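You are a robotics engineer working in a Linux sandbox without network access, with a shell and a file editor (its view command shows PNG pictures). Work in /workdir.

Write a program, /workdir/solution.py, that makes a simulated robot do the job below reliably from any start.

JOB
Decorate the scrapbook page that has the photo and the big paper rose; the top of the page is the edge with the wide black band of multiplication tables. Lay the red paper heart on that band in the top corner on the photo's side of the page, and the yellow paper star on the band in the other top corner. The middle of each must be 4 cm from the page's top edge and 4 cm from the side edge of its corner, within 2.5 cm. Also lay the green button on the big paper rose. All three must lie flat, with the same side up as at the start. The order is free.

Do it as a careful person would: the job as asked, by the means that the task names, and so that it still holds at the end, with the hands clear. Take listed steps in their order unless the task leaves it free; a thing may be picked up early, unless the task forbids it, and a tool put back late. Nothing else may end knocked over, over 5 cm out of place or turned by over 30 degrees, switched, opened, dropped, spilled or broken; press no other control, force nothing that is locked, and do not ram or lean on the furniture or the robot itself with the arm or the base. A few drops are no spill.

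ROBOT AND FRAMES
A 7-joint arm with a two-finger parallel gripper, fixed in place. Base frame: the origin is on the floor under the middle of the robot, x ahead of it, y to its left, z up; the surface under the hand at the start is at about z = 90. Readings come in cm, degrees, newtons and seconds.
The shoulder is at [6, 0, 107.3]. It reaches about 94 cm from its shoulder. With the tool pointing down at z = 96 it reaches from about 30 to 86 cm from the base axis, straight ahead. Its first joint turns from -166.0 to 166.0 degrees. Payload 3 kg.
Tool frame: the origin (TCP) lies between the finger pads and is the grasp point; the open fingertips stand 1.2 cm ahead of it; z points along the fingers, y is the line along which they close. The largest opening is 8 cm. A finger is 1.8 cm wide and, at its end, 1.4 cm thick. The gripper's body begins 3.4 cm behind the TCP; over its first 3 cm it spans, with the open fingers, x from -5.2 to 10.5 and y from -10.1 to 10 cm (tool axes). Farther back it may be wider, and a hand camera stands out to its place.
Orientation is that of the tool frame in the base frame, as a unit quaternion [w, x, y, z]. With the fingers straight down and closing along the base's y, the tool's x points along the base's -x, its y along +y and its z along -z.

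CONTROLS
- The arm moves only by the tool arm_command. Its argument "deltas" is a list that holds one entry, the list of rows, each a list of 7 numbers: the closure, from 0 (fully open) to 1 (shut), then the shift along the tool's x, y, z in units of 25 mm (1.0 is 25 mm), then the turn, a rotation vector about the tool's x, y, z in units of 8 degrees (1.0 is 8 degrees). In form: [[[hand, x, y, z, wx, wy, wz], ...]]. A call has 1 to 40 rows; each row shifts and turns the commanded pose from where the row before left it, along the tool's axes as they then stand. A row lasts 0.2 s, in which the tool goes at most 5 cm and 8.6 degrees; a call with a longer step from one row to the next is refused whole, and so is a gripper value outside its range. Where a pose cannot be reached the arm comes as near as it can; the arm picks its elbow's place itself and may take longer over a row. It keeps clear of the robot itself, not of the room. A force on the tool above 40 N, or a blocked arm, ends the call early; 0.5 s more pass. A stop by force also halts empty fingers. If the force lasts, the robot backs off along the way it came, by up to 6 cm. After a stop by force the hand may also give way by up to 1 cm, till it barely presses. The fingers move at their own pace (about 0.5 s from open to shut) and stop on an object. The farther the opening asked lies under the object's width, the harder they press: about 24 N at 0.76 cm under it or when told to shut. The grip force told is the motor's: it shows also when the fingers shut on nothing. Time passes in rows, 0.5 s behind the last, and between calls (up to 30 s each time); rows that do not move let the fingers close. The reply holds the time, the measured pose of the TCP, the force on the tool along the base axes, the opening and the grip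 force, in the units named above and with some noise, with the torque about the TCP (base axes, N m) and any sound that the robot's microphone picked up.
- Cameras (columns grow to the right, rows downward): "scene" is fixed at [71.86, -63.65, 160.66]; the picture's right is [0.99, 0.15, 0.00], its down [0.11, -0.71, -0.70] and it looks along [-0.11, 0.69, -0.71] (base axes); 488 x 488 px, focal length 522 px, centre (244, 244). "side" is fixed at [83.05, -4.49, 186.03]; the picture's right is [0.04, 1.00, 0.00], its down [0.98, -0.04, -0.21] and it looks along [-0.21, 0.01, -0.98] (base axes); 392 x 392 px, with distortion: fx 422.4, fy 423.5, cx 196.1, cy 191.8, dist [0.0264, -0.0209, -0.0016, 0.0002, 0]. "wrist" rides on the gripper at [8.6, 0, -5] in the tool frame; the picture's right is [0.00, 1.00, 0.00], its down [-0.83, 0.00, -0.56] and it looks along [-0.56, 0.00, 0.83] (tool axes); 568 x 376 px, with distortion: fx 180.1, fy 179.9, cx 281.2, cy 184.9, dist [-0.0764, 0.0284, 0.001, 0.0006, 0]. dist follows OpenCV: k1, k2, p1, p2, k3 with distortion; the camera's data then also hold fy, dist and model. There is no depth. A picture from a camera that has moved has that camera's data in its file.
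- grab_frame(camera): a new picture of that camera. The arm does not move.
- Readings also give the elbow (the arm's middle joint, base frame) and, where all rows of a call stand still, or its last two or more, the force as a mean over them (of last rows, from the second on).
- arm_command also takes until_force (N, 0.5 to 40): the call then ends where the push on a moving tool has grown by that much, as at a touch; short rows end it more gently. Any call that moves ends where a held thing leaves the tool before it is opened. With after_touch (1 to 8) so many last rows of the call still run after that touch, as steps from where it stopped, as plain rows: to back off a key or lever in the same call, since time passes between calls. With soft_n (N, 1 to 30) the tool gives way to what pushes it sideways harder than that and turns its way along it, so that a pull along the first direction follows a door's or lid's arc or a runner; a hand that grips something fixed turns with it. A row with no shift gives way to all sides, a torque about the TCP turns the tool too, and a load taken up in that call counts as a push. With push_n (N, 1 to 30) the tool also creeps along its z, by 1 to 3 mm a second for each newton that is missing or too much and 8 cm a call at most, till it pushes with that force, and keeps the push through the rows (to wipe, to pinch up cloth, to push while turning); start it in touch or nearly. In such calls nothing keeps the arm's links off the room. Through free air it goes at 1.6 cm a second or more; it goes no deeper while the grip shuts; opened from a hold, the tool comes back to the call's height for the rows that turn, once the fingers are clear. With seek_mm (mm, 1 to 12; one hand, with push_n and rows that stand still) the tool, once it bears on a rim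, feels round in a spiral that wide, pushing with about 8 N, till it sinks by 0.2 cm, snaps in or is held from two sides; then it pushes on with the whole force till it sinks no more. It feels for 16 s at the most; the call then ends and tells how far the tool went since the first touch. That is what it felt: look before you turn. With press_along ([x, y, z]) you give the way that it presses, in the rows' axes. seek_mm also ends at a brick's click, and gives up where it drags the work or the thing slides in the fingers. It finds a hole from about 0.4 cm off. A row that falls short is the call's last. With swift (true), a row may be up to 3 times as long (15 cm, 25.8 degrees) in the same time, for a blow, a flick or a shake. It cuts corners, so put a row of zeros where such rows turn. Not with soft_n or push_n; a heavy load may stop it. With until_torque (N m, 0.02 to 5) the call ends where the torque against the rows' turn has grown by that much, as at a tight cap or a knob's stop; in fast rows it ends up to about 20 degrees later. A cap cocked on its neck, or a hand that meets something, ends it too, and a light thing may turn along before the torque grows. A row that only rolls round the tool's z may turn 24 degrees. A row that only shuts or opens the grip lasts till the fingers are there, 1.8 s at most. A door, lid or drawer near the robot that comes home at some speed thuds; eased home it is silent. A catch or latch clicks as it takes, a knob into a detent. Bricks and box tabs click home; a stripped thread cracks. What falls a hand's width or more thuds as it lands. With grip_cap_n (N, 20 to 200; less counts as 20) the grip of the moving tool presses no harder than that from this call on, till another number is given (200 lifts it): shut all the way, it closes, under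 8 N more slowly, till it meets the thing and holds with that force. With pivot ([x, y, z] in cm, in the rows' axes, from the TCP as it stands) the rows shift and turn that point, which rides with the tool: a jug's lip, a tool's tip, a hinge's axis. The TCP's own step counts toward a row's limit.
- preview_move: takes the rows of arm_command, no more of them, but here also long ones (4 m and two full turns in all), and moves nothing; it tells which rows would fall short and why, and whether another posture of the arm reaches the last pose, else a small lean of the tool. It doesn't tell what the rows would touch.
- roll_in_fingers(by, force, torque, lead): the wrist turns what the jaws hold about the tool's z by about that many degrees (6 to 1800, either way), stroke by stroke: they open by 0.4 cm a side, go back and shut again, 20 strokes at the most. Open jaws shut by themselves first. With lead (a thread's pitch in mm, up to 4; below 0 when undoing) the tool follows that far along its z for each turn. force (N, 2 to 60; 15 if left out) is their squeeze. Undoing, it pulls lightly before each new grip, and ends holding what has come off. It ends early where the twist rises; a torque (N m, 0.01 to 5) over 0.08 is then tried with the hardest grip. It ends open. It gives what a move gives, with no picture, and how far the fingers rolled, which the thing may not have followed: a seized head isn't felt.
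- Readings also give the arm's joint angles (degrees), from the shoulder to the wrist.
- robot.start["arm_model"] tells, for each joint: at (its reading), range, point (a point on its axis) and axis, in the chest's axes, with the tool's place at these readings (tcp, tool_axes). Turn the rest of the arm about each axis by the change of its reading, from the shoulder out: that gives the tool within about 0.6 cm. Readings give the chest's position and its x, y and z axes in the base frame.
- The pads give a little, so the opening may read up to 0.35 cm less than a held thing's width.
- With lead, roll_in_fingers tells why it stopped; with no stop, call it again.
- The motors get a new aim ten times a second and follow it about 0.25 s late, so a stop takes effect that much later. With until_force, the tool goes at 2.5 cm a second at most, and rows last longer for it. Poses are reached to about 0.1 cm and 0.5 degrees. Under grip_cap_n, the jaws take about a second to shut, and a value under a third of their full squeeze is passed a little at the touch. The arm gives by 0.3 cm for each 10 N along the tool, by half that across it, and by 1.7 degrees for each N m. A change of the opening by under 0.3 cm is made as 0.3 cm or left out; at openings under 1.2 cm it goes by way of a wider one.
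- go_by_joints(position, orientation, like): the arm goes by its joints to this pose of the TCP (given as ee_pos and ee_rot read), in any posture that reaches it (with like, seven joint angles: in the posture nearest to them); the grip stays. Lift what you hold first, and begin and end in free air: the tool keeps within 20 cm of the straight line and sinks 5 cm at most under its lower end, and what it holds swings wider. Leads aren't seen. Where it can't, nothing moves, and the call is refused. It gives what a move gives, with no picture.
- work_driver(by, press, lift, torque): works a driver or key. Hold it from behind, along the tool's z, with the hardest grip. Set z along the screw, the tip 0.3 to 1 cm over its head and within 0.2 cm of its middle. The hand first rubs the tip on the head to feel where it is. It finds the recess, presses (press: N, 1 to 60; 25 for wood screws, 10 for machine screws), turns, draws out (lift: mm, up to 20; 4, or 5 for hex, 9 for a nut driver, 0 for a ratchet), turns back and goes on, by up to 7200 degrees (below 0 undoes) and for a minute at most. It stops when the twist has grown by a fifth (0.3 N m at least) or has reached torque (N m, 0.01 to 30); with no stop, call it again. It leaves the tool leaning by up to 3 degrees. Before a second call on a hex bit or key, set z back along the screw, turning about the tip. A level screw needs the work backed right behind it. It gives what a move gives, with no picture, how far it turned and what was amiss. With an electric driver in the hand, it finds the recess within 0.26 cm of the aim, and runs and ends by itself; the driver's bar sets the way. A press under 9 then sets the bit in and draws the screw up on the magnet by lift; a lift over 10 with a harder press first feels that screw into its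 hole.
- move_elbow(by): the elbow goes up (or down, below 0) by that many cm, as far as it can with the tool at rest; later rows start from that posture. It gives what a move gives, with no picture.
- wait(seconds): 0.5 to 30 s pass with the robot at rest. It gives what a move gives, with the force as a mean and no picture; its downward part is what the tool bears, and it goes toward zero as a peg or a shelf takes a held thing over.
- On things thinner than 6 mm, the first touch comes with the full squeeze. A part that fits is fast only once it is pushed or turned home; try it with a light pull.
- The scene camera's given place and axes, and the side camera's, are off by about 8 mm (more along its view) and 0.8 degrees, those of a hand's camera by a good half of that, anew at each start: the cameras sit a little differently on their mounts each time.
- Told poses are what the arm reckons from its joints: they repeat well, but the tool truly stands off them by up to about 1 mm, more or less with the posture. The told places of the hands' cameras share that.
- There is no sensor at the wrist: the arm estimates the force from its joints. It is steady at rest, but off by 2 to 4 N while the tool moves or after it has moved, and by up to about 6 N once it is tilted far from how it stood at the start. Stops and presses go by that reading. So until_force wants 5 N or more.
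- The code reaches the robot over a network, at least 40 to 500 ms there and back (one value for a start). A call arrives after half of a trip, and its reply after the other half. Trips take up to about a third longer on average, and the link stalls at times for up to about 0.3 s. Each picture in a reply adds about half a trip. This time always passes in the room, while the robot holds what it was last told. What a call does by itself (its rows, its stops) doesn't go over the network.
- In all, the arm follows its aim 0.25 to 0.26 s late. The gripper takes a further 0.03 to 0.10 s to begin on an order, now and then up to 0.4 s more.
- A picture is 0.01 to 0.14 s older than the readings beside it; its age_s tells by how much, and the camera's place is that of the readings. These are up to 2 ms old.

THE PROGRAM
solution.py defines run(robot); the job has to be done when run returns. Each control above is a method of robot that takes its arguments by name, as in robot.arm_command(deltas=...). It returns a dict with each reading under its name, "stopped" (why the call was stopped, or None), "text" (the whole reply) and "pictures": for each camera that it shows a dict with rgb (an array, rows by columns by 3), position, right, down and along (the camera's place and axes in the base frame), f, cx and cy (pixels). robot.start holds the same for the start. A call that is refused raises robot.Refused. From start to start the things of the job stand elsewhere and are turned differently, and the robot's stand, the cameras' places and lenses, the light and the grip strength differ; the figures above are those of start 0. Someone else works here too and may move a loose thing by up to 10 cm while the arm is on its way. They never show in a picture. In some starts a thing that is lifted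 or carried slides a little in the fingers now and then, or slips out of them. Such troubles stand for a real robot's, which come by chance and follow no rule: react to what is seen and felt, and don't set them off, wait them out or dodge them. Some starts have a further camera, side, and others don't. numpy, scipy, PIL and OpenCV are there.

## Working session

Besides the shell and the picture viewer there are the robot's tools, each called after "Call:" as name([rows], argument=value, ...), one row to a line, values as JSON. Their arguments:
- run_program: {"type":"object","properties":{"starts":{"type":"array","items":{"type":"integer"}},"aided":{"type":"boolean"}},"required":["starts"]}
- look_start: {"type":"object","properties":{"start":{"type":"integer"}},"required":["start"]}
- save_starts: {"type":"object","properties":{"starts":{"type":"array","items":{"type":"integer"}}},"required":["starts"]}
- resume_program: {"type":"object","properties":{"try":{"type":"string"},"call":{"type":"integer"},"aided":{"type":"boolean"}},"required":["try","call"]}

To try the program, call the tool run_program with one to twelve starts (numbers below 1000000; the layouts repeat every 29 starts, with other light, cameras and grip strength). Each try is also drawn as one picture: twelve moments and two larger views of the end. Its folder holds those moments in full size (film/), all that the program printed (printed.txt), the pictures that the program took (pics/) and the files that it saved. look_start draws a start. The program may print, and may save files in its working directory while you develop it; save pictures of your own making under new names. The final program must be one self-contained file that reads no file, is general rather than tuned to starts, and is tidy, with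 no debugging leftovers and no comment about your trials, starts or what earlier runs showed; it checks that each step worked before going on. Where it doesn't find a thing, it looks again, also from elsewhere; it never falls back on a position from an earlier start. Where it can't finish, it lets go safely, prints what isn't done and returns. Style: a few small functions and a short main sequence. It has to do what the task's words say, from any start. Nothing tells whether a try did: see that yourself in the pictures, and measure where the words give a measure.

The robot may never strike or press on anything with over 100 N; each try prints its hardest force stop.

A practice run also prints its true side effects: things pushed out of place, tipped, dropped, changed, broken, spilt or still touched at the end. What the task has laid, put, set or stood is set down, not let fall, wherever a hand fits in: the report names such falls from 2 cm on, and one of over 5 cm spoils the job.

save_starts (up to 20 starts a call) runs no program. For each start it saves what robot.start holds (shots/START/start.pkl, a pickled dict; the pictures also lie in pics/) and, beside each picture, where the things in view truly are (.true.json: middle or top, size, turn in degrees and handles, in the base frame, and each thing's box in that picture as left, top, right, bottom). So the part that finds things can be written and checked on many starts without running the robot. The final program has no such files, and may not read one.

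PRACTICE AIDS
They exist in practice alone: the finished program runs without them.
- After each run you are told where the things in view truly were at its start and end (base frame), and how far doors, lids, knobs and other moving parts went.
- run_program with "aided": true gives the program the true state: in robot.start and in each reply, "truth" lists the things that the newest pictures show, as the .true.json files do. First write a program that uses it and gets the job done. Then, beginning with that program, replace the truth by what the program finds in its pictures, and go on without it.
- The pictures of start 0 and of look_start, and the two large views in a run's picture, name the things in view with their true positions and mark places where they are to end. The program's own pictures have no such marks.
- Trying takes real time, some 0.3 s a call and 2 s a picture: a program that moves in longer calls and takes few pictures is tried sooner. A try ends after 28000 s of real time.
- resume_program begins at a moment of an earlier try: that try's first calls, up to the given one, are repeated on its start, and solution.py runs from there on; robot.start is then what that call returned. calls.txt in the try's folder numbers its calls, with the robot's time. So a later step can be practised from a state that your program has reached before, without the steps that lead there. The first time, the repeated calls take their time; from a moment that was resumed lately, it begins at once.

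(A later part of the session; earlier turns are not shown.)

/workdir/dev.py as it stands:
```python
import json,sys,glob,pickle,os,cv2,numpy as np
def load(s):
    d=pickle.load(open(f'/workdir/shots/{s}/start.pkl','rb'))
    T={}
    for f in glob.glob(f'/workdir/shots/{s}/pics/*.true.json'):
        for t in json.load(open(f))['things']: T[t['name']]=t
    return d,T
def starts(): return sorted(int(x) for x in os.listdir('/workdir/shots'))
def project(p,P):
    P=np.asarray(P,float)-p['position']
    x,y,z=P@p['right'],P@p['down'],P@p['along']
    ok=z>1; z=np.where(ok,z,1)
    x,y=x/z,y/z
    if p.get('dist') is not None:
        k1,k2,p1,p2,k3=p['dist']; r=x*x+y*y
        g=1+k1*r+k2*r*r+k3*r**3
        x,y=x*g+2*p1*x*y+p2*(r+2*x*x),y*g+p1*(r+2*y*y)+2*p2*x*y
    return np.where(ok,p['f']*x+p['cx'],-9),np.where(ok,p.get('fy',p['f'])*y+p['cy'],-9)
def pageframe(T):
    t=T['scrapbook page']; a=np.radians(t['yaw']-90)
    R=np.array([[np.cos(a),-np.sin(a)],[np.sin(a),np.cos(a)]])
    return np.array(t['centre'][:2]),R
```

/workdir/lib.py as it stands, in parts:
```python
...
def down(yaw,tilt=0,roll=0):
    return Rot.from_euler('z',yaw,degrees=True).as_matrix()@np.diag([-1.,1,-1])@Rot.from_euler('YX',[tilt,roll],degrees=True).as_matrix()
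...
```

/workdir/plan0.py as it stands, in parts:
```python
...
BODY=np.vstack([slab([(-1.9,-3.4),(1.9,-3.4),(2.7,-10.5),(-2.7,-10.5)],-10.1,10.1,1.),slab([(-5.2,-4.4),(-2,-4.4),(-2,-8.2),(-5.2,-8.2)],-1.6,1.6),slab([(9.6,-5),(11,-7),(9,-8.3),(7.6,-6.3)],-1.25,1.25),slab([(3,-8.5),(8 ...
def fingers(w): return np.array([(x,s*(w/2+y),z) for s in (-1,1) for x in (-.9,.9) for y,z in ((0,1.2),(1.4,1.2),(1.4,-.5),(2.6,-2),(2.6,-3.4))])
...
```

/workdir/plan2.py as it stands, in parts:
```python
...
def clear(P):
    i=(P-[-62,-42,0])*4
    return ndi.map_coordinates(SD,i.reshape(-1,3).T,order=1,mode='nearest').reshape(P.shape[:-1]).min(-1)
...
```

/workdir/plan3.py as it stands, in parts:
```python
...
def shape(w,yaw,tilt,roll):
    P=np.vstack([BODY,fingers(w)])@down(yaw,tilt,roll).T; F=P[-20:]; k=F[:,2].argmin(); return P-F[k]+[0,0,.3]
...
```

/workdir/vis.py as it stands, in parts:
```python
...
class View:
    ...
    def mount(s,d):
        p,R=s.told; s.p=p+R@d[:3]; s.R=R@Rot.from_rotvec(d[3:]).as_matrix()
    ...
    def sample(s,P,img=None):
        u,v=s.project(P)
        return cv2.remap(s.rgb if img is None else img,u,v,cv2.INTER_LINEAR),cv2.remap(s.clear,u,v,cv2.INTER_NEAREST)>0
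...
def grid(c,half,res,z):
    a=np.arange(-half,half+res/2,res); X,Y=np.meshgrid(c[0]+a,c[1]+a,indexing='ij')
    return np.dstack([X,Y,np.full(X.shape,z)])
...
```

```bash
cd /workdir && cat t1.py && cat solution.py | tail -60 && cat plan2.py && python -c "
from dev import *
ims=[]
for s in (0,3,6,11):
    d,T=load(s); p=d['pictures']
    ims.append(np.hstack([p['scene']['rgb'],cv2.resize(p['side']['rgb'],(488,488))]) if p['scene']['rgb'].shape[0]==488 else np.hstack([cv2.resize(p['scene']['rgb'],(488,488)),cv2.resize(p['side']['rgb'],(488,488))]))
cv2.imwrite('m.png',np.vstack([np.hstack(ims[:2]),np.hstack(ims[2:])])[...,::-1])
print(d.keys(), d['arm_model'])
"
```

```text
import pickle,time,vis
from vis import *
out=[]
for s in (19,6):
    L,T,_=pickle.load(open(f'runs/005_start{s}/views.pkl','rb'))
    V={v['tag'][:2]:View(v['pic'],v['pose'],v['w']) for v in L[4:]}
    x=np.load(f'runs/005_start{s}/cal.npy')
    for v in V.values(): v.mount(x[:6])
    t=T['scrapbook page']; Rp=Rot.from_euler('z',t['yaw']-90,degrees=True).as_matrix()
    G=grid([-33,16],18,0.25,0.)@Rp.T+t['centre']
    keys=[(X,Y) for X in (-30,-38,-46) for Y in (8,16,24)]
    t0=time.time()
    S=[stereo(V[a],V[b]) for a in keys for b in keys if a!=b and np.hypot(a[0]-b[0],a[1]-b[1])<9]
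    print(len(S),time.time()-t0)
    zs,free,occ=fuse([m for m,_ in S],G); print(time.time()-t0)
    col=lambda h:cv2.applyColorMap(np.clip(np.nan_to_num(h,nan=-2)*18+36,0,255).astype('u1'),cv2.COLORMAP_TURBO)
    solid=(occ>=2)&(occ>=free*0.7)
    H=(solid*zs[:,None,None]).max(0)
    H2=(((free<2)|solid)*(zs<13)[:,None,None]*zs[:,None,None]).max(0)
    out.append(np.hstack([cv2.resize(col(h),(435,435),interpolation=0) for h in (S[10][1],S[12][1],H,H2)]))
    np.set_printoptions(linewidth=200,precision=1,suppress=True)
    if s==19:
        print('Y',np.arange(10,33,1.));
        for X in np.arange(-46,-31,1.): print(X,H[int((X+51)/.25),48:140:4])
cv2.imwrite('m.png',np.vstack(out))
    def __init__(s,robot):
        s.robot=robot; s.r=robot.start; s.hand=0.
    def rows(s,p1,R1,step,turn=8.0,start=None):
        p,R=start or pose(s.r)
        rv=Rot.from_matrix(R.T@R1).as_rotvec()
        n=int(max(1,np.ceil(np.linalg.norm(p1-p)/step),np.ceil(np.degrees(np.linalg.norm(rv))/turn)))
        out=[]
        for i in range(n):
            Ri=R@Rot.from_rotvec(rv*i/n).as_matrix()
            out.append([s.hand,*(Ri.T@(p1-p)/n/2.5),*(np.degrees(rv)/n/8)])
        return np.array(out).tolist()
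    def go(s,p1,R1,step=4.0,**kw):
        rows=s.rows(np.array(p1,float),R1,step)
        for i in range(0,len(rows),40):
            s.r=s.robot.arm_command(deltas=[rows[i:i+40]],**kw)
            if s.r['stopped']: break
        return s.r
    def grip(s,h,n=1,**kw):
        s.hand=h
        s.r=s.robot.arm_command(deltas=[[[h,0,0,0,0,0,0]]*n],**kw)
        return s.r
def run(robot):
    a=Arm(robot); out=open('log.txt','w')
    def log(*x): print(*x,file=out,flush=True)
    T={t['name']:t for t in robot.start['truth']}
    def truth(n): 
        f=robot.grab_frame(camera='wrist'); T.update({t['name']:t for t in f['truth']}); t=T[n]; return t['centre'],t['yaw'],t['tilt']
    def move(n,beta,shift,w,tilt,err,goal):
        if not (56<T[n]['centre'][0]<64 and -15<T[n]['centre'][1]<9): return
        a.hand=1-(w+1.2)/8; want=180 if tilt<=0 else 0
        for z in (103,94):
            t=T[n]; ax=t['yaw']+(90 if 'star' in n else 0)
            opts=[(ax+72*k,ax+72*k+b-90+f) for k in range(5 if 'star' in n else 1) for b in (beta,-beta) for f in (0,180)]
            ax,yaw=min(opts,key=lambda o:abs((o[1]-want+10+180)%360-180)); yaw=(yaw-want+180)%360-180+want
            R=down(yaw,tilt); xh=down(yaw)[:,0]; ax=np.radians(ax)
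            c=np.array(t['centre'])+shift*np.array([np.cos(ax),np.sin(ax),0])+err*xh*np.sign(tilt)
            th=np.radians(abs(tilt)); s=min(.9,.075*(1/np.tan(th)-np.tan(th))) if tilt else 0
            c=c-R@[-.9*np.sign(tilt),0,1.2]-np.sign(tilt)*s*xh
            if z>100:
                p,R0=pose(a.r); a.go([p[0],p[1],105],R0)
                if R0[0,0]*R[0,0]<0: a.go([60,0,108],down(90))
            assert not a.go([c[0],c[1],z],R,**({'until_force':10} if z<100 else {}))['stopped']
            if z>100: truth(n)
        t0=truth(n)
        p=a.go([c[0],c[1],90.8],R,step=.15,until_force=6)['ee_pos']; assert p[2]<92
        e=np.dot(np.array(p)-c,xh)*np.sign(tilt)
        r=a.grip(1-(w-.45)/8,2,grip_cap_n=20); w1=r['gripper_width'],r['gripper_force']
        r=a.go([c[0],c[1],93],R,step=.5); t1=truth(n)
        g=c[:2]+np.array(goal)-t['centre'][:2]
        r=a.go([*g,93],R,step=2,until_force=10); w2=r['gripper_width'],r['gripper_force']
        z2=a.go([*g,90.8],R,step=.15,until_force=6)['ee_pos'][2]
        a.grip(1-(w2[0]+1.)/8,2)
        a.go([*g,97],R); log(n[6:],beta,tilt,'err',round(err+e,2),'yaw',round(yaw),'w',w1,w2,t0,t1,truth(n))
    a.go([55,0,115],down(0))
    G=(60,5)
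    for tilt,err in [(45,0),(30,0),(45,.15),(45,-.15),(30,.2),(30,-.2),(20,0),(-10,0),(-20,0),(-30,0),(-20,.2),(-20,-.2),(-30,.2),(-30,-.2)]: move('paper star',90,.45,4,tilt,err,G)
    G=(60,-7)
    move('paper heart',90,-.66,4,0,0,G)
    for b,sh,w in [(90,-.66,4),(45,.17,3.51),(68,-.4,3.85),(18.4,1.83,3.79)]:
        for tilt,err in [(-20,0),(-30,.2),(-30,-.2),(45,0)]: move('paper heart',b,sh,w,tilt,err,G)
from plan0 import *
import plan0
# exact chest, stereo punch, smooth signed distance
Xg,Yg=np.meshgrid(np.arange(H.shape[0])*.25-62,np.arange(H.shape[1])*.25-42,indexing='ij')
H2=H.copy(); H2[(abs(Yg)<14)&(Xg<-33.9)]=-9; H2[(abs(Yg)<=12)&(Xg<=-34.2)&(Xg>=-45.1)]=10.4
S=H2[...,None]>=zs
SD=(ndi.distance_transform_edt(~S,sampling=.25)-ndi.distance_transform_edt(S,sampling=.25)).astype('f4'); SD-=np.sign(SD)*.125
def clear(P):
    i=(P-[-62,-42,0])*4
    return ndi.map_coordinates(SD,i.reshape(-1,3).T,order=1,mode='nearest').reshape(P.shape[:-1]).min(-1)
if __name__=='__main__':
  M=np.vstack([BODY,fingers(3.2)]);Ps=[];tags=[]
  for tilt in range(-30,46,5):
    for yaw in list(range(-140,-40,5))+list(range(40,141,5))+[0,10,20,-10,-20,180]:
        P=(M-[0,0,1.2])@down(yaw,tilt).T; F=P[-20:]; low=F[F[:,2]<F[:,2].min()+.01].mean(0); P=P-(low*[.7,.7,1] if tilt else low)
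        Ps.append(P);tags.append((yaw,tilt))
  Ps=np.array(Ps,'f4')
  for X in np.arange(-45,-30,1.):
    o=[]
    for Y in (14.5,15.5,16.5,17.5,18.3):
        c=clear(Ps+[X,Y,0]);k=c.argmax();o.append(f'{c[k]:5.2f} {str(tags[k]):12}')
    print(X,*o)
dict_keys(['stopped', 'text', 't', 'ee_pos', 'ee_rot', 'ft_force', 'torque', 'gripper_width', 'gripper_force', 'joint angles', 'elbow', 'chest position', 'chest axes', 'pictures', 'arm_model']) {'at': [76.43, -12.39, 1.11, 115.56, 0.19, 76.79, 77.5], 'range': [[-164.0, 164.0], [-99.0, 99.0], [-164.0, 164.0], [6.0, 174.0], [-164.0, 164.0], [-33.0, 179.0], [-209.0, 119.0]], 'point': [[6.0, 0.0, 0.0], [6.0, 0.0, 0.0], [4.41, -6.59, 30.86], [6.14, 1.28, 32.63], [14.63, 39.62, 31.92], [14.63, 39.62, 31.92], [16.55, 48.22, 21.23]], 'axis': [[0.0, 0.0, 1.0], [-0.9721, 0.2346, 0.0], [-0.0503, -0.2086, 0.9767], [-0.9764, 0.2161, -0.0042], [0.2113, 0.9505, -0.2278], [-0.9762, 0.2168, -0.0009], [0.0011, 0.0006, -1.0]], 'slides': [False, False, False, False, False, False, False], 'tcp': [16.56, 48.22, 11.23], 'tool_axes': [[-1.0, 0.0004, -0.0011], [0.0004, 1.0, 0.0006], [0.0011, 0.0006, -1.0]]}
```

View /workdir/m.png

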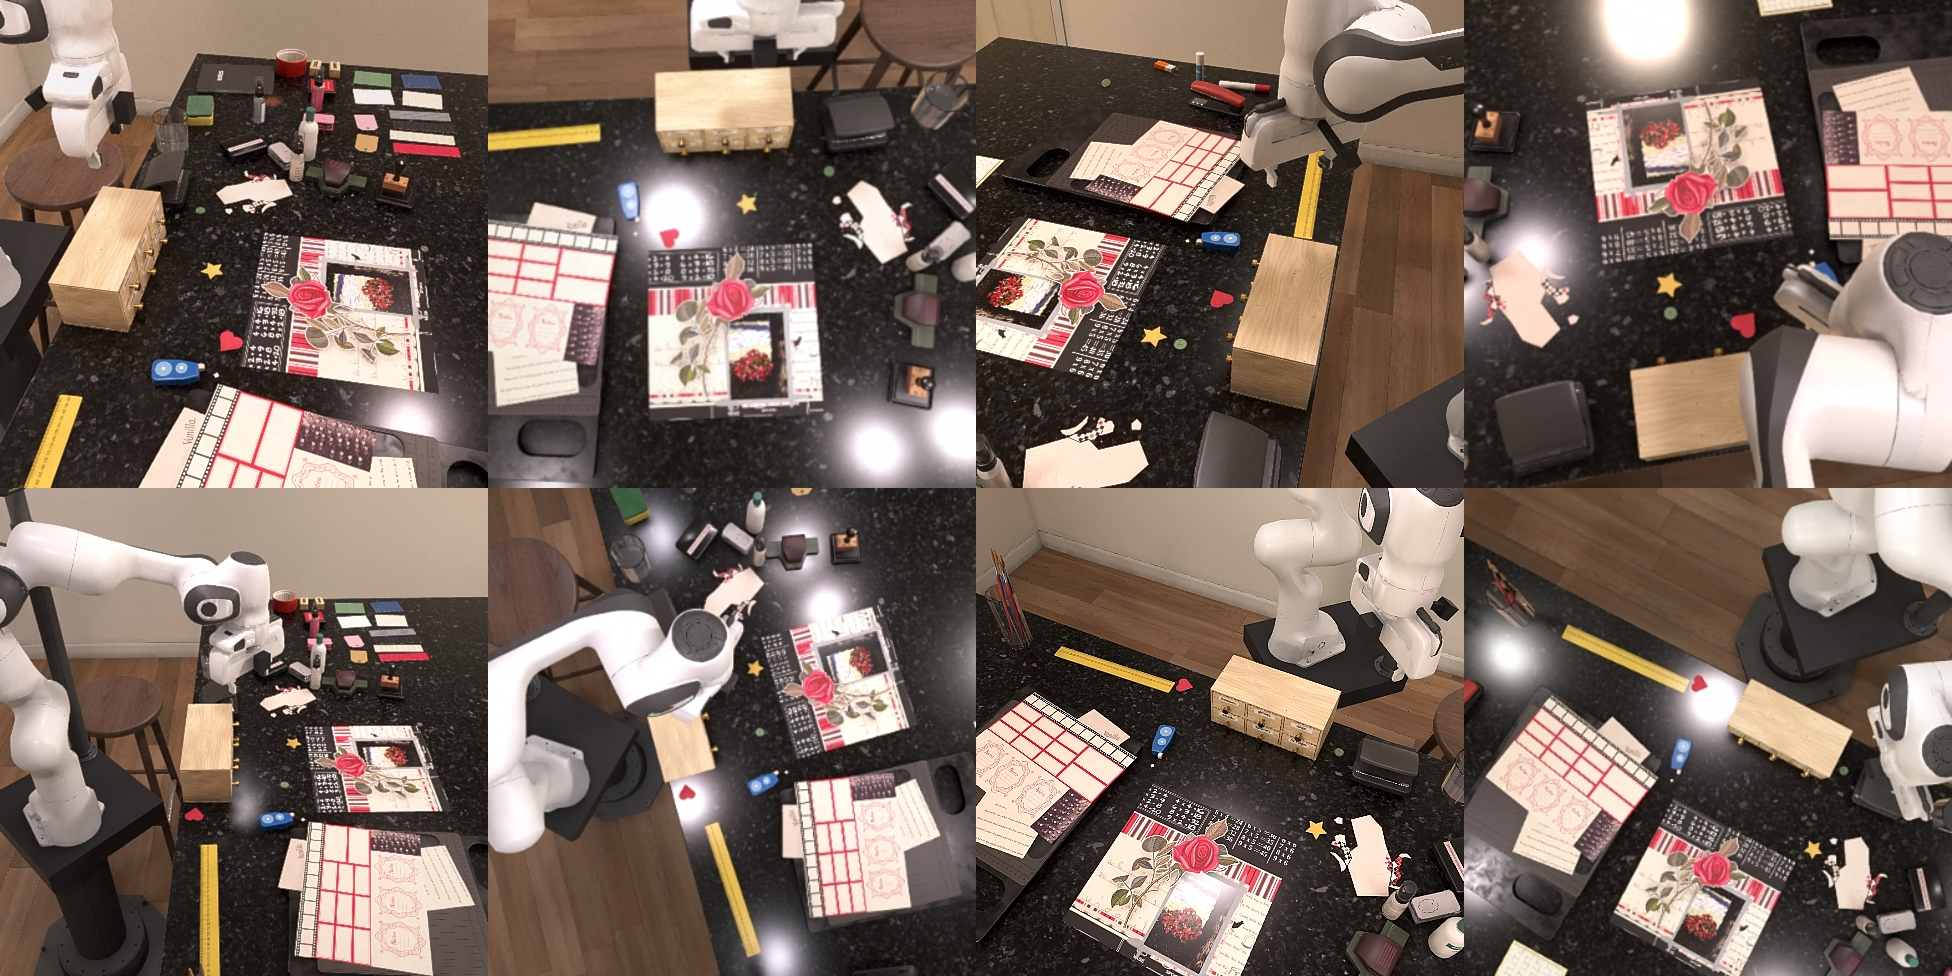

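```bash
cd /workdir && cat > plan4.py <<'E'
from plan2 import *
def opts(n,q,yaw):
    u=lambda a:np.array([np.cos(np.radians(a)),np.sin(np.radians(a))])
    if n=='paper heart': return [(q+s*u(yaw),yaw+b-90+f,w) for b,s,w in((90,-.66,4),(45,.17,3.5),(-45,.17,3.5)) for f in(0,180)]
    if n=='paper star':
        c=q-.2*u(yaw+90); return [(c+.65*u(yaw+90+72*k),yaw+90+72*k+f,4) for k in range(5) for f in(0,180)]
    return [(q,y,1.9) for y in range(0,360,10)]
def clr(a,yaw,tilt,w,off=0):
    R=down(yaw,tilt); P=(np.vstack([BODY,fingers(min(8,w+1.2+2*abs(off)))])-[-.9*np.sign(tilt),off,1.2])@R.T
    if tilt:
        th=np.radians(abs(tilt)); s=min(.9,.075*(1/np.tan(th)-np.tan(th))); P-=np.sign(tilt)*s*down(yaw)[:,0]
    return clear(P+[*a,0])
if __name__=='__main__':
  for s in starts():
    d,T=load(s);c,R=pageframe(T); base=-c@R; py=T['scrapbook page']['yaw']-90
    for n in ('paper heart','paper star','button'):
        q=(np.array(T[n]['centre'][:2])-c)@R; rad=np.degrees(np.arctan2(*(q-base)[::-1]))
        O=[o for o in opts(n,q,T[n]['yaw']-py) if (o[1]-rad+110)%360<310]
        f=lambda ts,offs=(0,),dy=(0,):max((round(float(clr(a,y+e,t,w,o)),1),round((y+e+180)%360-180),t,o) for a,y,w in O for t in ts for o in offs for e in dy)
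        b=f([0])
        if b[0]<1.3: print(s,n[-6:],q.round(1),'rad',round(rad),b,f([-10,10]),f([-20,-15,15,20]),f([-25,25]),f([-30,30]),'| off',f([0],(-1.4,1.4)),f([-20,-10,10,20],(-1.4,1.4)),'| dy',f([-20,-10,10,20],dy=(-10,10)))
E
python plan4.py
```

```text
0 button [-29.   19.6] rad 16 (0.7, 10, 0, 0) (1.6, 0, 10, 0) (2.4, 0, 20, 0) (2.4, 0, 25, 0) (2.4, 0, 30, 0) | off (0.9, 10, 0, 1.4) (2.6, 0, 20, -1.4) | dy (2.4, 0, 20, 0)
3  heart [-28.   -5.2] rad -6 (-0.2, 176, 0, 0) (0.2, 176, -10, 0) (1.0, 176, -20, 0) (1.6, 176, -25, 0) (2.2, 176, -30, 0) | off (0.2, 176, 0, 1.4) (1.7, 176, -20, 1.4) | dy (1.4, 166, -20, 0)
4 r star [-29.2  -8.6] rad -9 (-0.4, 137, 0, 0) (-0.2, 137, -10, 0) (0.1, 137, -20, 0) (0.5, 137, -25, 0) (0.5, -43, 30, 0) | off (-0.3, 137, 0, 1.4) (0.6, 137, -20, 1.4) | dy (-0.0, 127, -20, 0)
5 button [-31.6  13.9] rad 16 (-0.4, 0, 0, 0) (0.3, 90, 10, 0) (0.3, -90, -15, 0) (0.3, 0, 25, 0) (0.5, 0, 30, 0) | off (-0.1, 80, 0, 1.4) (0.7, 80, 20, 1.4) | dy (0.3, 90, 10, 0)
6  heart [-42.4 -15.6] rad -22 (-1.2, 85, 0, 0) (-0.7, 85, -10, 0) (0.3, 85, -20, 0) (0.9, 85, -25, 0) (1.6, 85, -30, 0) | off (-1.1, 85, 0, 1.4) (0.4, 85, -20, 1.4) | dy (0.3, 95, -20, 0)
7 button [-27.3   5.8] rad 11 (0.7, -160, 0, 0) (1.0, -150, -10, 0) (1.8, 170, -20, 0) (2.5, 170, -25, 0) (3.2, 170, -30, 0) | off (1.3, -160, 0, -1.4) (2.7, -160, -20, -1.4) | dy (1.8, 170, -20, 0)
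8  heart [-27.   10.9] rad 12 (-0.8, 51, 0, 0) (-0.1, 51, 10, 0) (0.8, 51, 20, 0) (0.8, 51, 25, 0) (0.8, 51, 30, 0) | off (0.3, 51, 0, 1.4) (2.0, 51, 20, 1.4) | dy (1.0, 61, 10, 0)
8 r star [-27.6  -4.1] rad -4 (1.0, 173, 0, 0) (1.5, 173, -10, 0) (2.6, 173, -20, 0) (3.2, 173, -25, 0) (2.9, 173, -30, 0) | off (0.8, 173, 0, 1.4) (2.4, 173, -20, 1.4) | dy (2.8, 163, -20, 0)
9  heart [-43.8 -16.5] rad -22 (-0.3, 96, 0, 0) (0.2, 96, -10, 0) (1.2, 96, -20, 0) (1.8, 96, -25, 0) (2.5, 96, -30, 0) | off (0.0, 51, 0, 1.4) (1.4, 96, -20, -1.4) | dy (1.3, 86, -20, 0)
11 button [-38.3  15.8] rad 24 (-1.8, 120, 0, 0) (-1.2, -70, -10, 0) (-0.8, -70, -15, 0) (-1.3, 40, 25, 0) (-1.5, 40, 30, 0) | off (-1.3, -70, 0, -1.4) (-0.8, -70, -10, -1.4) | dy (-0.9, -130, -10, 0)
13  heart [-27.3   2. ] rad -3 (-0.2, 157, 0, 0) (0.1, 157, -10, 0) (0.4, 157, -20, 0) (0.8, 157, -25, 0) (1.2, 157, -30, 0) | off (1.0, 157, 0, 1.4) (1.6, 157, -20, 1.4) | dy (1.3, 167, -20, 0)
14  heart [-24.5   6.9] rad 2 (-0.1, 142, 0, 0) (0.4, 142, -10, 0) (0.9, 142, -20, 0) (1.4, 52, 25, 0) (1.8, 52, 30, 0) | off (1.1, 142, 0, 1.4) (1.8, 142, -20, 1.4) | dy (2.7, 42, 20, 0)
16 r star [-29.9  -2.2] rad -2 (-0.7, -167, 0, 0) (-0.6, -167, -10, 0) (-0.1, -167, -20, 0) (0.3, -167, -25, 0) (0.7, -167, -30, 0) | off (-0.4, -167, 0, -1.4) (0.6, -167, -20, -1.4) | dy (-0.1, -177, -20, 0)
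17 r star [-27.8 -10.7] rad -6 (0.3, 148, 0, 0) (0.8, 148, -10, 0) (1.9, 148, -20, 0) (1.9, 148, -25, 0) (1.6, 148, -30, 0) | off (0.5, 148, 0, 1.4) (1.9, 148, -20, 1.4) | dy (1.8, 158, -20, 0)
18 r star [-30.3  11. ] rad 14 (-1.1, 171, 0, 0) (-0.5, 171, -10, 0) (0.0, 171, -20, 0) (0.4, 171, -25, 0) (0.5, 171, -30, 0) | off (-0.1, -9, 0, -1.4) (0.2, 171, -20, 1.4) | dy (0.2, -179, -20, 0)
19 button [-41.2  15.5] rad 17 (-1.6, -50, 0, 0) (-1.2, -90, -10, 0) (-0.8, -90, -15, 0) (-1.1, 100, 25, 0) (-1.5, 150, 30, 0) | off (-1.2, 70, 0, -1.4) (-0.7, -80, -20, 1.4) | dy (-1.0, 100, 20, 0)
```

```bash
cd /workdir
cat > t4.py <<'E'
from vis import *
from dev import *
import pickle
L,T,_=pickle.load(open('runs/005_start19/views.pkl','rb'))
x=np.load('runs/005_start19/cal.npy')
t=T['scrapbook page']; Rp=Rot.from_euler('z',t['yaw']-90,degrees=True).as_matrix()
print([v['tag'] for v in L[:6]])
G=grid([0,0],19,0.08,0.1)@Rp.T+t['centre']
ims=[]
for v in L[:2]:
    V=View(v['pic'],v['pose'],v['w']);V.mount(x[:6]); im,ok=V.sample(G); im[~ok]//=2; ims.append(im)
d,T=load(0); t=T['scrapbook page']; Rp=Rot.from_euler('z',t['yaw']-90,degrees=True).as_matrix(); G=grid([0,0],19,0.08,0.1)@Rp.T+t['centre']
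ims.append(View(d['pictures']['scene']).sample(G)[0])
cv2.imwrite('m.png',np.hstack(ims)[...,::-1])
E
python t4.py
```

```text
[(-25, 0, 32, 0, 15), (-15, 0, 28, 0, 15), (-15, -12, 28, 50, 15), (-15, 12, 28, -50, 15), (-22, 24, 25, 0, 20), (-22, 16, 25, 0, 20)]
```

View /workdir/m.png

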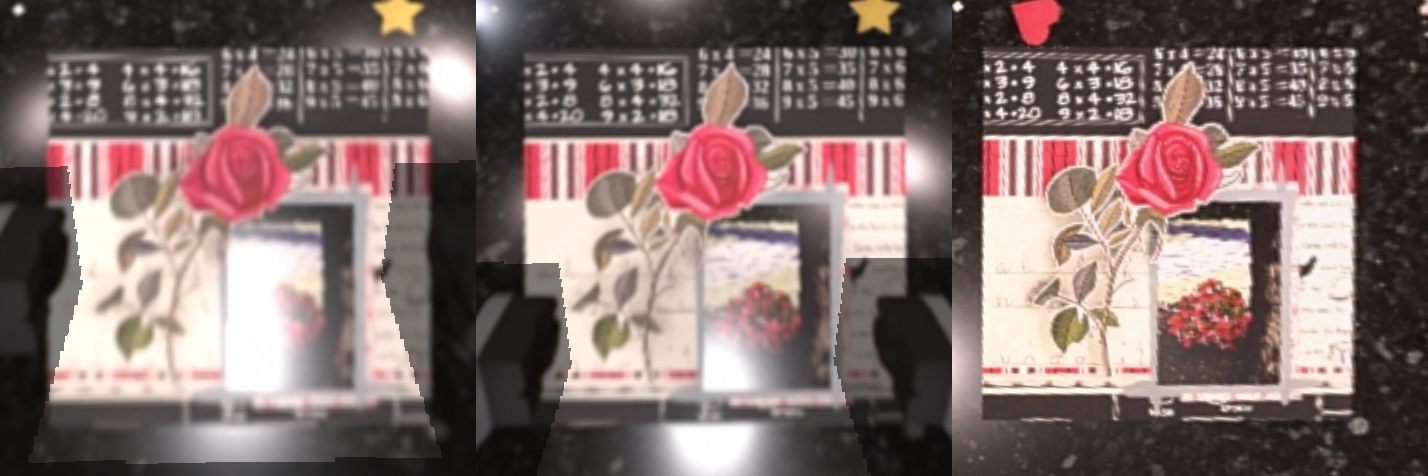

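```bash
cd /workdir && mkdir -p parts && cat > parts/a_head.py <<'E'
"""Lay the paper heart, the paper star and the button on the scrapbook page.

The hand camera maps the counter by stereo and finds the page and the pieces. A piece that
lies too near other things for an upright grasp is first drawn out into the open.
Lengths are in cm, angles in degrees.
"""
from collections import namedtuple

import cv2
import numpy as np
from scipy import ndimage
from scipy.optimize import least_squares, minimize
from scipy.spatial.transform import Rotation

COUNTER = 90.0
THICKNESS = 0.3


def unit(angle):
    return np.array([np.cos(np.radians(angle)), np.sin(np.radians(angle))])


def turning(angle):
    return np.array([unit(angle), unit(angle + 90)]).T


def bearing(v):
    return np.degrees(np.arctan2(v[1], v[0]))


def lattice(half, step):
    a = np.arange(-round(half / step), round(half / step) + 1) * step
    return np.dstack(np.meshgrid(a, a, indexing="ij"))


def level(xy, height=0.0):
    return np.concatenate([xy, np.full(np.shape(xy)[:-1] + (1,), COUNTER + height)], -1)

E
cat > parts/c_view.py <<'E'

# ---------------------------------------------------------------- pictures

class View:
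    """A picture with its camera; for the hand camera, the hand itself is masked out."""

    def __init__(self, picture, reading=None):
        self.rgb = np.ascontiguousarray(picture["rgb"])
        self.told = (np.array(picture["position"], float),
                     np.array([picture["right"], picture["down"], picture["along"]], float).T)
        self.lens = picture["f"], picture.get("fy", picture["f"]), picture["cx"] - 0.5, picture["cy"] - 0.5
        self.dist = [float(k) for k in picture.get("dist", [0] * 5)]
        self.mount(np.zeros(6))
        self.clear = np.ones(self.rgb.shape[:2], np.uint8)
        if reading:
            self.mask_hand(reading)

    def mask_hand(self, reading):
        place, axes = measured_pose(reading)
        self.clear[int(0.8 * len(self.clear)):] = 0
        outline = [(-0.7, 2.0), (2.2, 2.0), (3.5, -2.0), (3.5, -3.4), (-0.7, -3.4)]
        for side in (-1, 1):
            finger = np.array([(x, side * (reading["gripper_width"] / 2 + y), z)
                               for x in (-1.7, 1.7) for y, z in outline])
            pixels = np.stack(self.project(place + finger @ axes.T), -1).astype(np.int32)
            cv2.fillConvexPoly(self.clear, cv2.convexHull(pixels), 0)

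    def mount(self, error):
        """Correct the told pose by a shift and a turn in the camera's own axes."""
        place, axes = self.told
        self.place = place + axes @ error[:3]
        self.axes = axes @ Rotation.from_rotvec(error[3:]).as_matrix()

    def project(self, points):
        q = ((points - self.place) @ self.axes).astype(np.float32)
        depth = np.maximum(q[..., 2], 0.01)
        x, y = np.clip(q[..., 0] / depth, -3, 3), np.clip(q[..., 1] / depth, -3, 3)
        r = x * x + y * y
        k1, k2, p1, p2, k3 = self.dist
        fx, fy, cx, cy = map(float, self.lens)
        gain = 1 + r * (k1 + r * (k2 + r * k3))
        return (fx * (x * gain + 2 * p1 * x * y + p2 * (r + 2 * x * x)) + cx,
                fy * (y * gain + p1 * (r + 2 * y * y) + 2 * p2 * x * y) + cy)

    def sample(self, points):
        """The colours at a grid of points, and which of the points the picture shows."""
        u, v = self.project(points)
        return cv2.remap(self.rgb, u, v, cv2.INTER_LINEAR), cv2.remap(self.clear, u, v, cv2.INTER_NEAREST) > 0

    def on_counter(self, rays):
        rays = rays @ self.axes.T
        return self.place[:2] + rays[:, :2] * (COUNTER - self.place[2]) / rays[:, 2:]


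def mosaic(views, points):
    """What several views show at the points; the darker middle value is free of glare."""
    colours, shown = map(np.array, zip(*(view.sample(points) for view in views)))
    colours[~shown] = 255
    count = shown.sum(0)
    rank = np.maximum(count - 1, 0)[None, ..., None] // 3
    return np.take_along_axis(np.sort(colours, 0), rank, 0)[0] * (count > 0)[..., None]


def calibrate(views, centre):
    """The hand camera's mounting error that makes the views agree about the counter."""
    points, sift = level(centre + lattice(30, 0.15)), cv2.SIFT_create(1500, contrastThreshold=0.02)
    features, pairs = [], []
    for view in views:
        image, shown = view.sample(points)
        grey = (255 * np.sqrt(cv2.cvtColor(image, cv2.COLOR_RGB2GRAY) / 255)).astype(np.uint8)
        keys, looks = sift.detectAndCompute(grey, ndimage.binary_erosion(shown, iterations=6).astype(np.uint8))
        if len(keys) < 2:
            continue
        places = points[0, 0] + 0.15 * np.array([(key.pt[1], key.pt[0], 0) for key in keys])
        rays = (places - view.place) @ view.axes
        for other, other_places, other_rays, other_looks in features:
            matches = cv2.BFMatcher().knnMatch(looks, other_looks, k=2)
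            i, j = np.array([(a.queryIdx, a.trainIdx) for a, b in matches
                             if a.distance < 0.75 * b.distance], int).reshape(-1, 2).T
            near = np.linalg.norm(places[i] - other_places[j], axis=1) < 5
            pairs.append((view, rays[i[near]], other, other_rays[j[near]]))
        features.append((view, places, rays, looks))

    def disagreement(error):
        for view in views:
            view.mount(error)
        gaps = [(a.on_counter(p) - b.on_counter(q)).ravel() for a, p, b, q in pairs]
        return np.concatenate(gaps + [0.1 * error[:3], 5 * error[3:]])

    error = np.zeros(6)
    for scale in (0.5, 0.08):
        error = least_squares(disagreement, error, loss="cauchy", f_scale=scale, x_scale=[1] * 3 + [0.02] * 3).x
    return error

E
cat > parts/d_page.py <<'E'

# ---------------------------------------------------------------- the page

# Page coordinates start at its middle; x runs from the top to the bottom, y to the photo's side.
Page = namedtuple("Page", "centre axes likeness")
PAGE_HALF = 15.15


def page_pattern(xy):
    """Lightness and redness of the page's main fields."""
    x, y = xy[..., 0], xy[..., 1]
    sheet = abs(y) < PAGE_HALF
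    fields = [(sheet & (abs(x) < PAGE_HALF), (0.2, 0.0)),
              (sheet & (x > -7.9) & (x < -3.3), (0.6, 0.45)),
              (sheet & (x >= -3.3) & (x < 12.7), (0.9, 0.1)),
              ((x > -2.9) & (x < 12) & (y > -0.8) & (y < 9.3), (0.3, 0.1)),
              (np.hypot(x + 5.2, y) < 3.9, (0.35, 1.0))]
    pattern = np.zeros(xy.shape, np.float32) + np.float32((0.1, 0.0))
    for where, value in fields:
        pattern[where] = value
    return pattern


def light_and_red(image):
    image = image.astype(np.float32) / 255
    return np.dstack([image[..., 1], 2 * (image[..., 0] - image[..., 1])])


def find_page(views, around, reach):
    """The best match of the page's pattern, at any turn and with the photo on either side."""
    places, patch = around + lattice(reach + 18, 0.75), lattice(18, 0.75)
    image = light_and_red(mosaic(views, level(places)))
    guesses = []
    for side in (1, -1):
        for angle in range(0, 360, 6):
            match = cv2.matchTemplate(image, page_pattern(patch @ turning(angle) * (1, side)), cv2.TM_CCOEFF_NORMED)
            i, j = np.unravel_index(match.argmax(), match.shape)
            guesses.append((match[i, j], side, angle, *(places[i, j] - patch[0, 0])))
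    _, side, angle, *centre = max(guesses)
    patch = lattice(18, 0.2)
    pattern = cv2.GaussianBlur(page_pattern(patch), (0, 0), 1.5)
    image = light_and_red(mosaic(views, level(centre + lattice(30, 0.2))))

    def mismatch(x):
        cells = ((x[:2] + patch * (1, side) @ turning(x[2]).T + 30) / 0.2).astype(np.float32)
        seen = cv2.remap(image, cells[..., 1], cells[..., 0], cv2.INTER_LINEAR)
        return -cv2.matchTemplate(seen, pattern, cv2.TM_CCOEFF_NORMED).item()

    simplex = np.array([0, 0, angle]) + np.vstack([np.zeros(3), np.diag([0.5, 0.5, 2])])
    fit = minimize(mismatch, simplex[0], method="Nelder-Mead", options={"initial_simplex": simplex, "xatol": 0.02})
    return Page(centre + fit.x[:2], turning(fit.x[2]) * (1, side), -fit.fun)

E
cat > t5.py <<'E'
import time
from dev import *
exec(''.join(open(f'parts/{n}.py').read() for n in ('a_head','c_view','d_page')))
for s in starts():
    d,T=load(s); c,R=pageframe(T); o=[]
    for cam in ('scene','side'):
        t=time.time(); p=find_page([View(d['pictures'][cam])],np.array([30,0]),75)
        o.append(f'{p.likeness:.2f} {((p.centre-c)@R).round(1)} {bearing(p.axes[:,0]@R):.1f} {np.linalg.det(p.axes):.0f}')
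    print(s,c,o,round(time.time()-t,1))
E
python t5.py
```

```text
0 [80. -5.] ['0.78 [-0.1 -1.6] 0.0 1', '0.77 [-0.7  0.8] 0.6 1'] 0.7
1 [56.6 56.6] ['0.75 [-1.2  1.7] -0.5 1', '0.79 [-0.3 -1. ] 0.4 1'] 0.7
2 [80. -5.] ['0.77 [-0.8 -0.3] 2.3 -1', '0.78 [ 0.  -0.3] 0.5 1'] 0.7
3 [56.6 56.6] ['0.72 [ 1.2 -0.9] 1.0 1', '0.82 [-1.8 -0.2] -0.2 1'] 0.8
4 [60.1 60.1] ['0.79 [1.2 0.5] -0.1 1', '0.79 [0.3 0.4] 0.7 1'] 0.8
5 [56.6 56.6] ['0.78 [-1.2 -0.4] 0.9 1', '0.75 [0.3 0.6] -0.4 1'] 0.8
6 [56.6 56.6] ['0.80 [3.  1.4] -0.6 1', '0.79 [-0.4  0.6] -0.0 1'] 0.7
7 [56.6 63.6] ['0.80 [ 0.1 -1.7] -0.4 1', '0.82 [ 0.9 -0.4] 0.0 1'] 0.7
8 [56.6 56.6] ['0.78 [0.4 0.5] -0.2 1', '0.79 [-0.1 -0.2] 0.2 1'] 0.7
9 [60.1 60.1] ['0.76 [ 0.4 -0. ] 0.3 1', '0.83 [0.1 0. ] 0.6 1'] 0.7
10 [53. 53.] ['0.73 [-1.7  0.8] 0.6 1', '0.72 [-0.3 -1.2] 1.0 1'] 0.7
11 [56.6 63.6] ['0.75 [-1.3 -0.5] 0.5 1', '0.83 [ 0.2 -0. ] 0.4 1'] 0.7
12 [60.1 60.1] ['0.76 [-0.5 -0.8] 0.0 1', '0.81 [-0.4  0.1] -0.1 1'] 0.7
13 [80. -5.] ['0.79 [-0.5  0.3] 0.5 1', '0.69 [ 0.3 -1.2] 0.6 1'] 0.7
14 [ 49.5 -56.6] ['0.74 [1.3 0.9] 0.8 1', '0.79 [0.9 0.1] 0.3 1'] 0.7
15 [49.5 56.6] ['0.79 [ 0.1 -1.3] 0.1 1', '0.81 [-0.7  0.6] -0.6 1'] 0.8
16 [85.  0.] ['0.78 [-0.2  0.4] 1.8 -1', '0.79 [-0.3  1.2] -0.0 1'] 0.7
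17 [53.  60.1] ['0.75 [-1.9 -0.2] -0.9 1', '0.79 [0.2 0.1] 0.5 1'] 0.7
18 [53. 53.] ['0.77 [-0.5  1.4] 1.1 1', '0.81 [-0.1  0.6] 0.0 1'] 0.7
19 [75. -5.] ['0.77 [ 0.5 -0.3] 0.9 1', '0.81 [0.2 1.2] 0.0 1'] 0.8
```

```bash
cd /workdir && cat > parts/b_arm.py <<'E'

# ---------------------------------------------------------------- the arm

# A pose is (x, y, z, yaw, tilt). At yaw 0 the hand camera is on the robot's side of the
# fingers; a positive tilt raises it.
YAW_RANGE = (-105, 195)


def tool_axes(yaw, tilt):
    return Rotation.from_euler("ZY", [yaw, 180 + tilt], degrees=True).as_matrix()


def measured_pose(reading):
    return np.array(reading["ee_pos"], float), Rotation.from_quat(np.roll(reading["ee_rot"], -1)).as_matrix()


def raised(pose, by):
    return pose + (0, 0, by, 0, 0)


def wrist_allows(xy, yaw):
    return YAW_RANGE[0] <= yaw - bearing(xy) <= YAW_RANGE[1]


class Arm:
    def __init__(self, robot):
        self.robot, self.reading = robot, robot.start
        self.closure, self.yaw = 0.0, bearing(robot.start["ee_pos"]) + np.mean(YAW_RANGE)

    def pose(self):
        place, axes = measured_pose(self.reading)
        self.yaw += (bearing(axes[:, 1]) - 90 - self.yaw + 180) % 360 - 180
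        return np.array([*place, self.yaw, np.degrees(np.arcsin(axes[2, 0]))])

    def rows(self, targets, step, turn):
        (place, axes), last, rows = measured_pose(self.reading), self.pose(), []
        for target in targets:
            span = target - last
            count = 1 + int(max(np.linalg.norm(span[:3]) / step, np.linalg.norm(span[3:]) / turn))
            for pose in np.linspace(last, target, count + 1)[1:]:
                turned = tool_axes(*pose[3:])
                rotation = Rotation.from_matrix(axes.T @ turned).as_rotvec(degrees=True)
                rows.append([self.closure, *(axes.T @ (pose[:3] - place) / 2.5), *(rotation / 8)])
                place, axes = pose[:3], turned
            last = target
        return np.array(rows).tolist()

    def reaches(self, *targets):
        try:
            return "every row is in reach" in self.robot.preview_move(deltas=[self.rows(targets, 15, 40)])["text"]
        except self.robot.Refused:
            return False

    def move(self, *targets, step=3.5, **options):
        """Go through the poses in straight lines; False if something stopped the arm."""
        rows = self.rows(targets, step, 7)
        for first in range(0, len(rows), 20):
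            self.reading = self.robot.arm_command(deltas=[rows[first:first + 20]], **options)
            self.pose()
            if self.reading["stopped"]:
                return False
        return True

    def open_to(self, width):
        self.closure = float(np.clip(1 - width / 8, 0, 1))
        self.reading = self.robot.arm_command(deltas=[[[self.closure] + [0] * 6] * 2], grip_cap_n=20)

    def look(self, camera="wrist"):
        picture = self.robot.grab_frame(camera=camera)["pictures"][camera]
        return View(picture, self.reading if camera == "wrist" else None)

E
cat > parts/e_room.py <<'E'

# ---------------------------------------------------------------- what stands on the counter

def stereo(a, b, cell=0.17, half=40):
    """The height that view a sees along each ray, laid out by where the ray meets the counter."""
    base = (b.place - a.place)[:2]
    span, height, axes = np.linalg.norm(base), a.place[2] - COUNTER, turning(bearing(base))
    points = level(a.place[:2] + lattice(half, cell)[..., ::-1] @ axes.T)
    least = -int(0.85 * span / cell)
    count = 16 * int(np.ceil((1.8 * span / cell - least) / 16))
    images, shown = [], []
    for view in (a, b):
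        image, mask = view.sample(points)
        image = (255 * np.sqrt(image / 255) * mask[..., None]).astype(np.uint8)
        images.append(cv2.copyMakeBorder(image, 0, 0, count, count, cv2.BORDER_CONSTANT))
        shown.append(ndimage.binary_erosion(mask, iterations=4))
    matcher = cv2.StereoSGBM_create(least, count, 5, P1=300, P2=3000, disp12MaxDiff=1, preFilterCap=31,
                                    uniquenessRatio=8, speckleWindowSize=150, speckleRange=1,
                                    mode=cv2.STEREO_SGBM_MODE_HH4)
    shift = matcher.compute(*images)[:, count:-count] / 16
    partner = np.clip(np.arange(len(points)) - shift, 0, len(points) - 1).astype(int)
    valid = (shift >= least) & shown[0] & np.take_along_axis(shown[1], partner, 1)
    shift = np.maximum(shift, least) * cell
    return np.where(valid, height * shift / (span + shift), np.nan).astype(np.float32), axes / cell


class Room:
    """Votes for free and for taken space over the counter; what was never seen counts as taken."""
    CELL, HALF, ROOMY = 0.3, 72, 2.4
    HEIGHTS = np.arange(2, 60) * CELL

    def __init__(self, centre):
        self.corner, size = centre - self.HALF, round(2 * self.HALF / self.CELL)
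        self.free, self.taken = np.zeros((2, len(self.HEIGHTS), size, size), np.int16)

    def add(self, views):
        for a in views:
            for b in views:
                if 6 < np.linalg.norm(a.place - b.place) < 11 and abs(a.place[2] - b.place[2]) < 0.5:
                    self.vote(a.place, *stereo(a, b))
        self.update()

    def vote(self, camera, seen, to_pixels, size=240):
        i, j = np.clip((camera[:2] - self.corner) / self.CELL - size / 2, 0, self.free.shape[1] - size).astype(int)
        offset = self.corner + self.CELL * np.array([i, j]) - camera[:2]
        for k, height in enumerate(self.HEIGHTS):
            spread = to_pixels.T / (1 - height / (camera[2] - COUNTER))
            warp = np.column_stack([self.CELL * spread[:, ::-1], spread @ offset + len(seen) // 2])
            above = cv2.warpAffine(seen, warp, (size, size), flags=cv2.INTER_NEAREST | cv2.WARP_INVERSE_MAP,
                                   borderValue=np.nan) - height
            self.free[k, i:i + size, j:j + size] += above < 0
            self.taken[k, i:i + size, j:j + size] += (above >= 0) & (above < 1.5)

    def update(self):
        solid = (self.taken >= 3) & (3 * self.taken >= 2 * self.free)
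        solid |= np.logical_and.accumulate(solid | (self.free < 2), 0)
        top = ndimage.median_filter((solid * np.float32(self.HEIGHTS[:, None, None])).max(0), 3)
        self.top = top
        self.distance = np.full((len(self.HEIGHTS) + 10,) + top.shape, self.ROOMY, np.float32)
        for k in range(3, len(self.HEIGHTS) + 2):
            empty = (top < (k - 0.5) * self.CELL).astype(np.uint8)
            aside = self.CELL * (cv2.distanceTransform(empty, cv2.DIST_L2, cv2.DIST_MASK_PRECISE) - 0.5 * empty)
            for up in range(8):
                self.distance[k + up] = np.minimum(self.distance[k + up], np.hypot(aside, up * self.CELL))
        self.distance[:3] = self.distance[3]

    def clearance(self, points):
        """The least distance of each set of points from the things on the counter."""
        cells = (points - level(self.corner)) / self.CELL
        i, j, k = (np.clip(np.rint(cells[..., n]).astype(int), 0, self.distance.shape[(n + 1) % 3] - 1)
                   for n in range(3))
        return self.distance[k, i, j].min(-1)

E
cat > parts/x_survey.py <<'E'
CAMERA = np.array([8.6, 0, -5])
def view_pose(xy, yaw, height=28, tilt=20):
    return np.array([*(level(xy, height) - tool_axes(yaw, tilt) @ CAMERA), yaw, tilt])
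def scan(arm, centre, wishes):
    views=[]
    spots=[(-1,-1),(-1,0),(-1,1),(0,1),(0,0),(0,-1),(1,-1),(1,0),(1,1)]
    for spot,wish in zip(spots,wishes):
        xy=centre+8.5*turning(bearing(centre))@spot
        for turn in sorted(range(-90,181,45),key=lambda t:abs(t-wish)):
            pose=view_pose(xy,bearing(xy)+turn)
            ok=wrist_allows(pose,pose[3]) and arm.reaches(pose)
            if ok:
                arm.move(pose); views.append(arm.look()); r=arm.reading
                log(spot,turn,xy.round(1),round(np.hypot(*xy)),(arm.pose()-pose).round(2),r['joint angles'],r['elbow'],r['t']); REC.append((LAST[0],r)); break
    return views
REC=[];LAST=[None];OUT=open('log.txt','w')
def log(*x): print(*x,file=OUT,flush=True)
def run(robot):
    import pickle
    g=robot.grab_frame
    class P:
        def __getattr__(s,n): return getattr(robot,n)
        def grab_frame(s,**k):
            r=g(**k); LAST[0]=r['pictures'][k['camera']]; return r
    arm=Arm(P()); T={t['name']:t for t in robot.start['truth']}
    page=find_page([View(p) for n,p in robot.start['pictures'].items() if n!='wrist'],np.array([30,0]),75)
    arm.open_to(0.5); p=arm.pose(); p[2]=max(p[2],111); arm.move(p)
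    S=[]
    for n,c in [('page',page.centre-8*page.axes[:,0])]+[(n,np.array(T[n]['centre'][:2])) for n in ('paper heart','paper star','button') if n in T]:
        REC.clear(); log(n)
        scan(arm,c,[-90,-45,0,45,90,135,180,180,135] if n=='page' else [0]*9)
        tr=robot.grab_frame(camera='wrist')['truth']; T.update({t['name']:t for t in tr})
        S.append((n,c,list(REC),dict(T)))
    pickle.dump(S,open('scans.pkl','wb'))
E
cat parts/a_head.py parts/b_arm.py parts/c_view.py parts/d_page.py parts/x_survey.py > solution.py
python -c "
import solution as S, lib, numpy as np
print(np.abs(S.tool_axes(33,21)-lib.down(33,21)).max())"
```

```text
1.1102230246251565e-16
```

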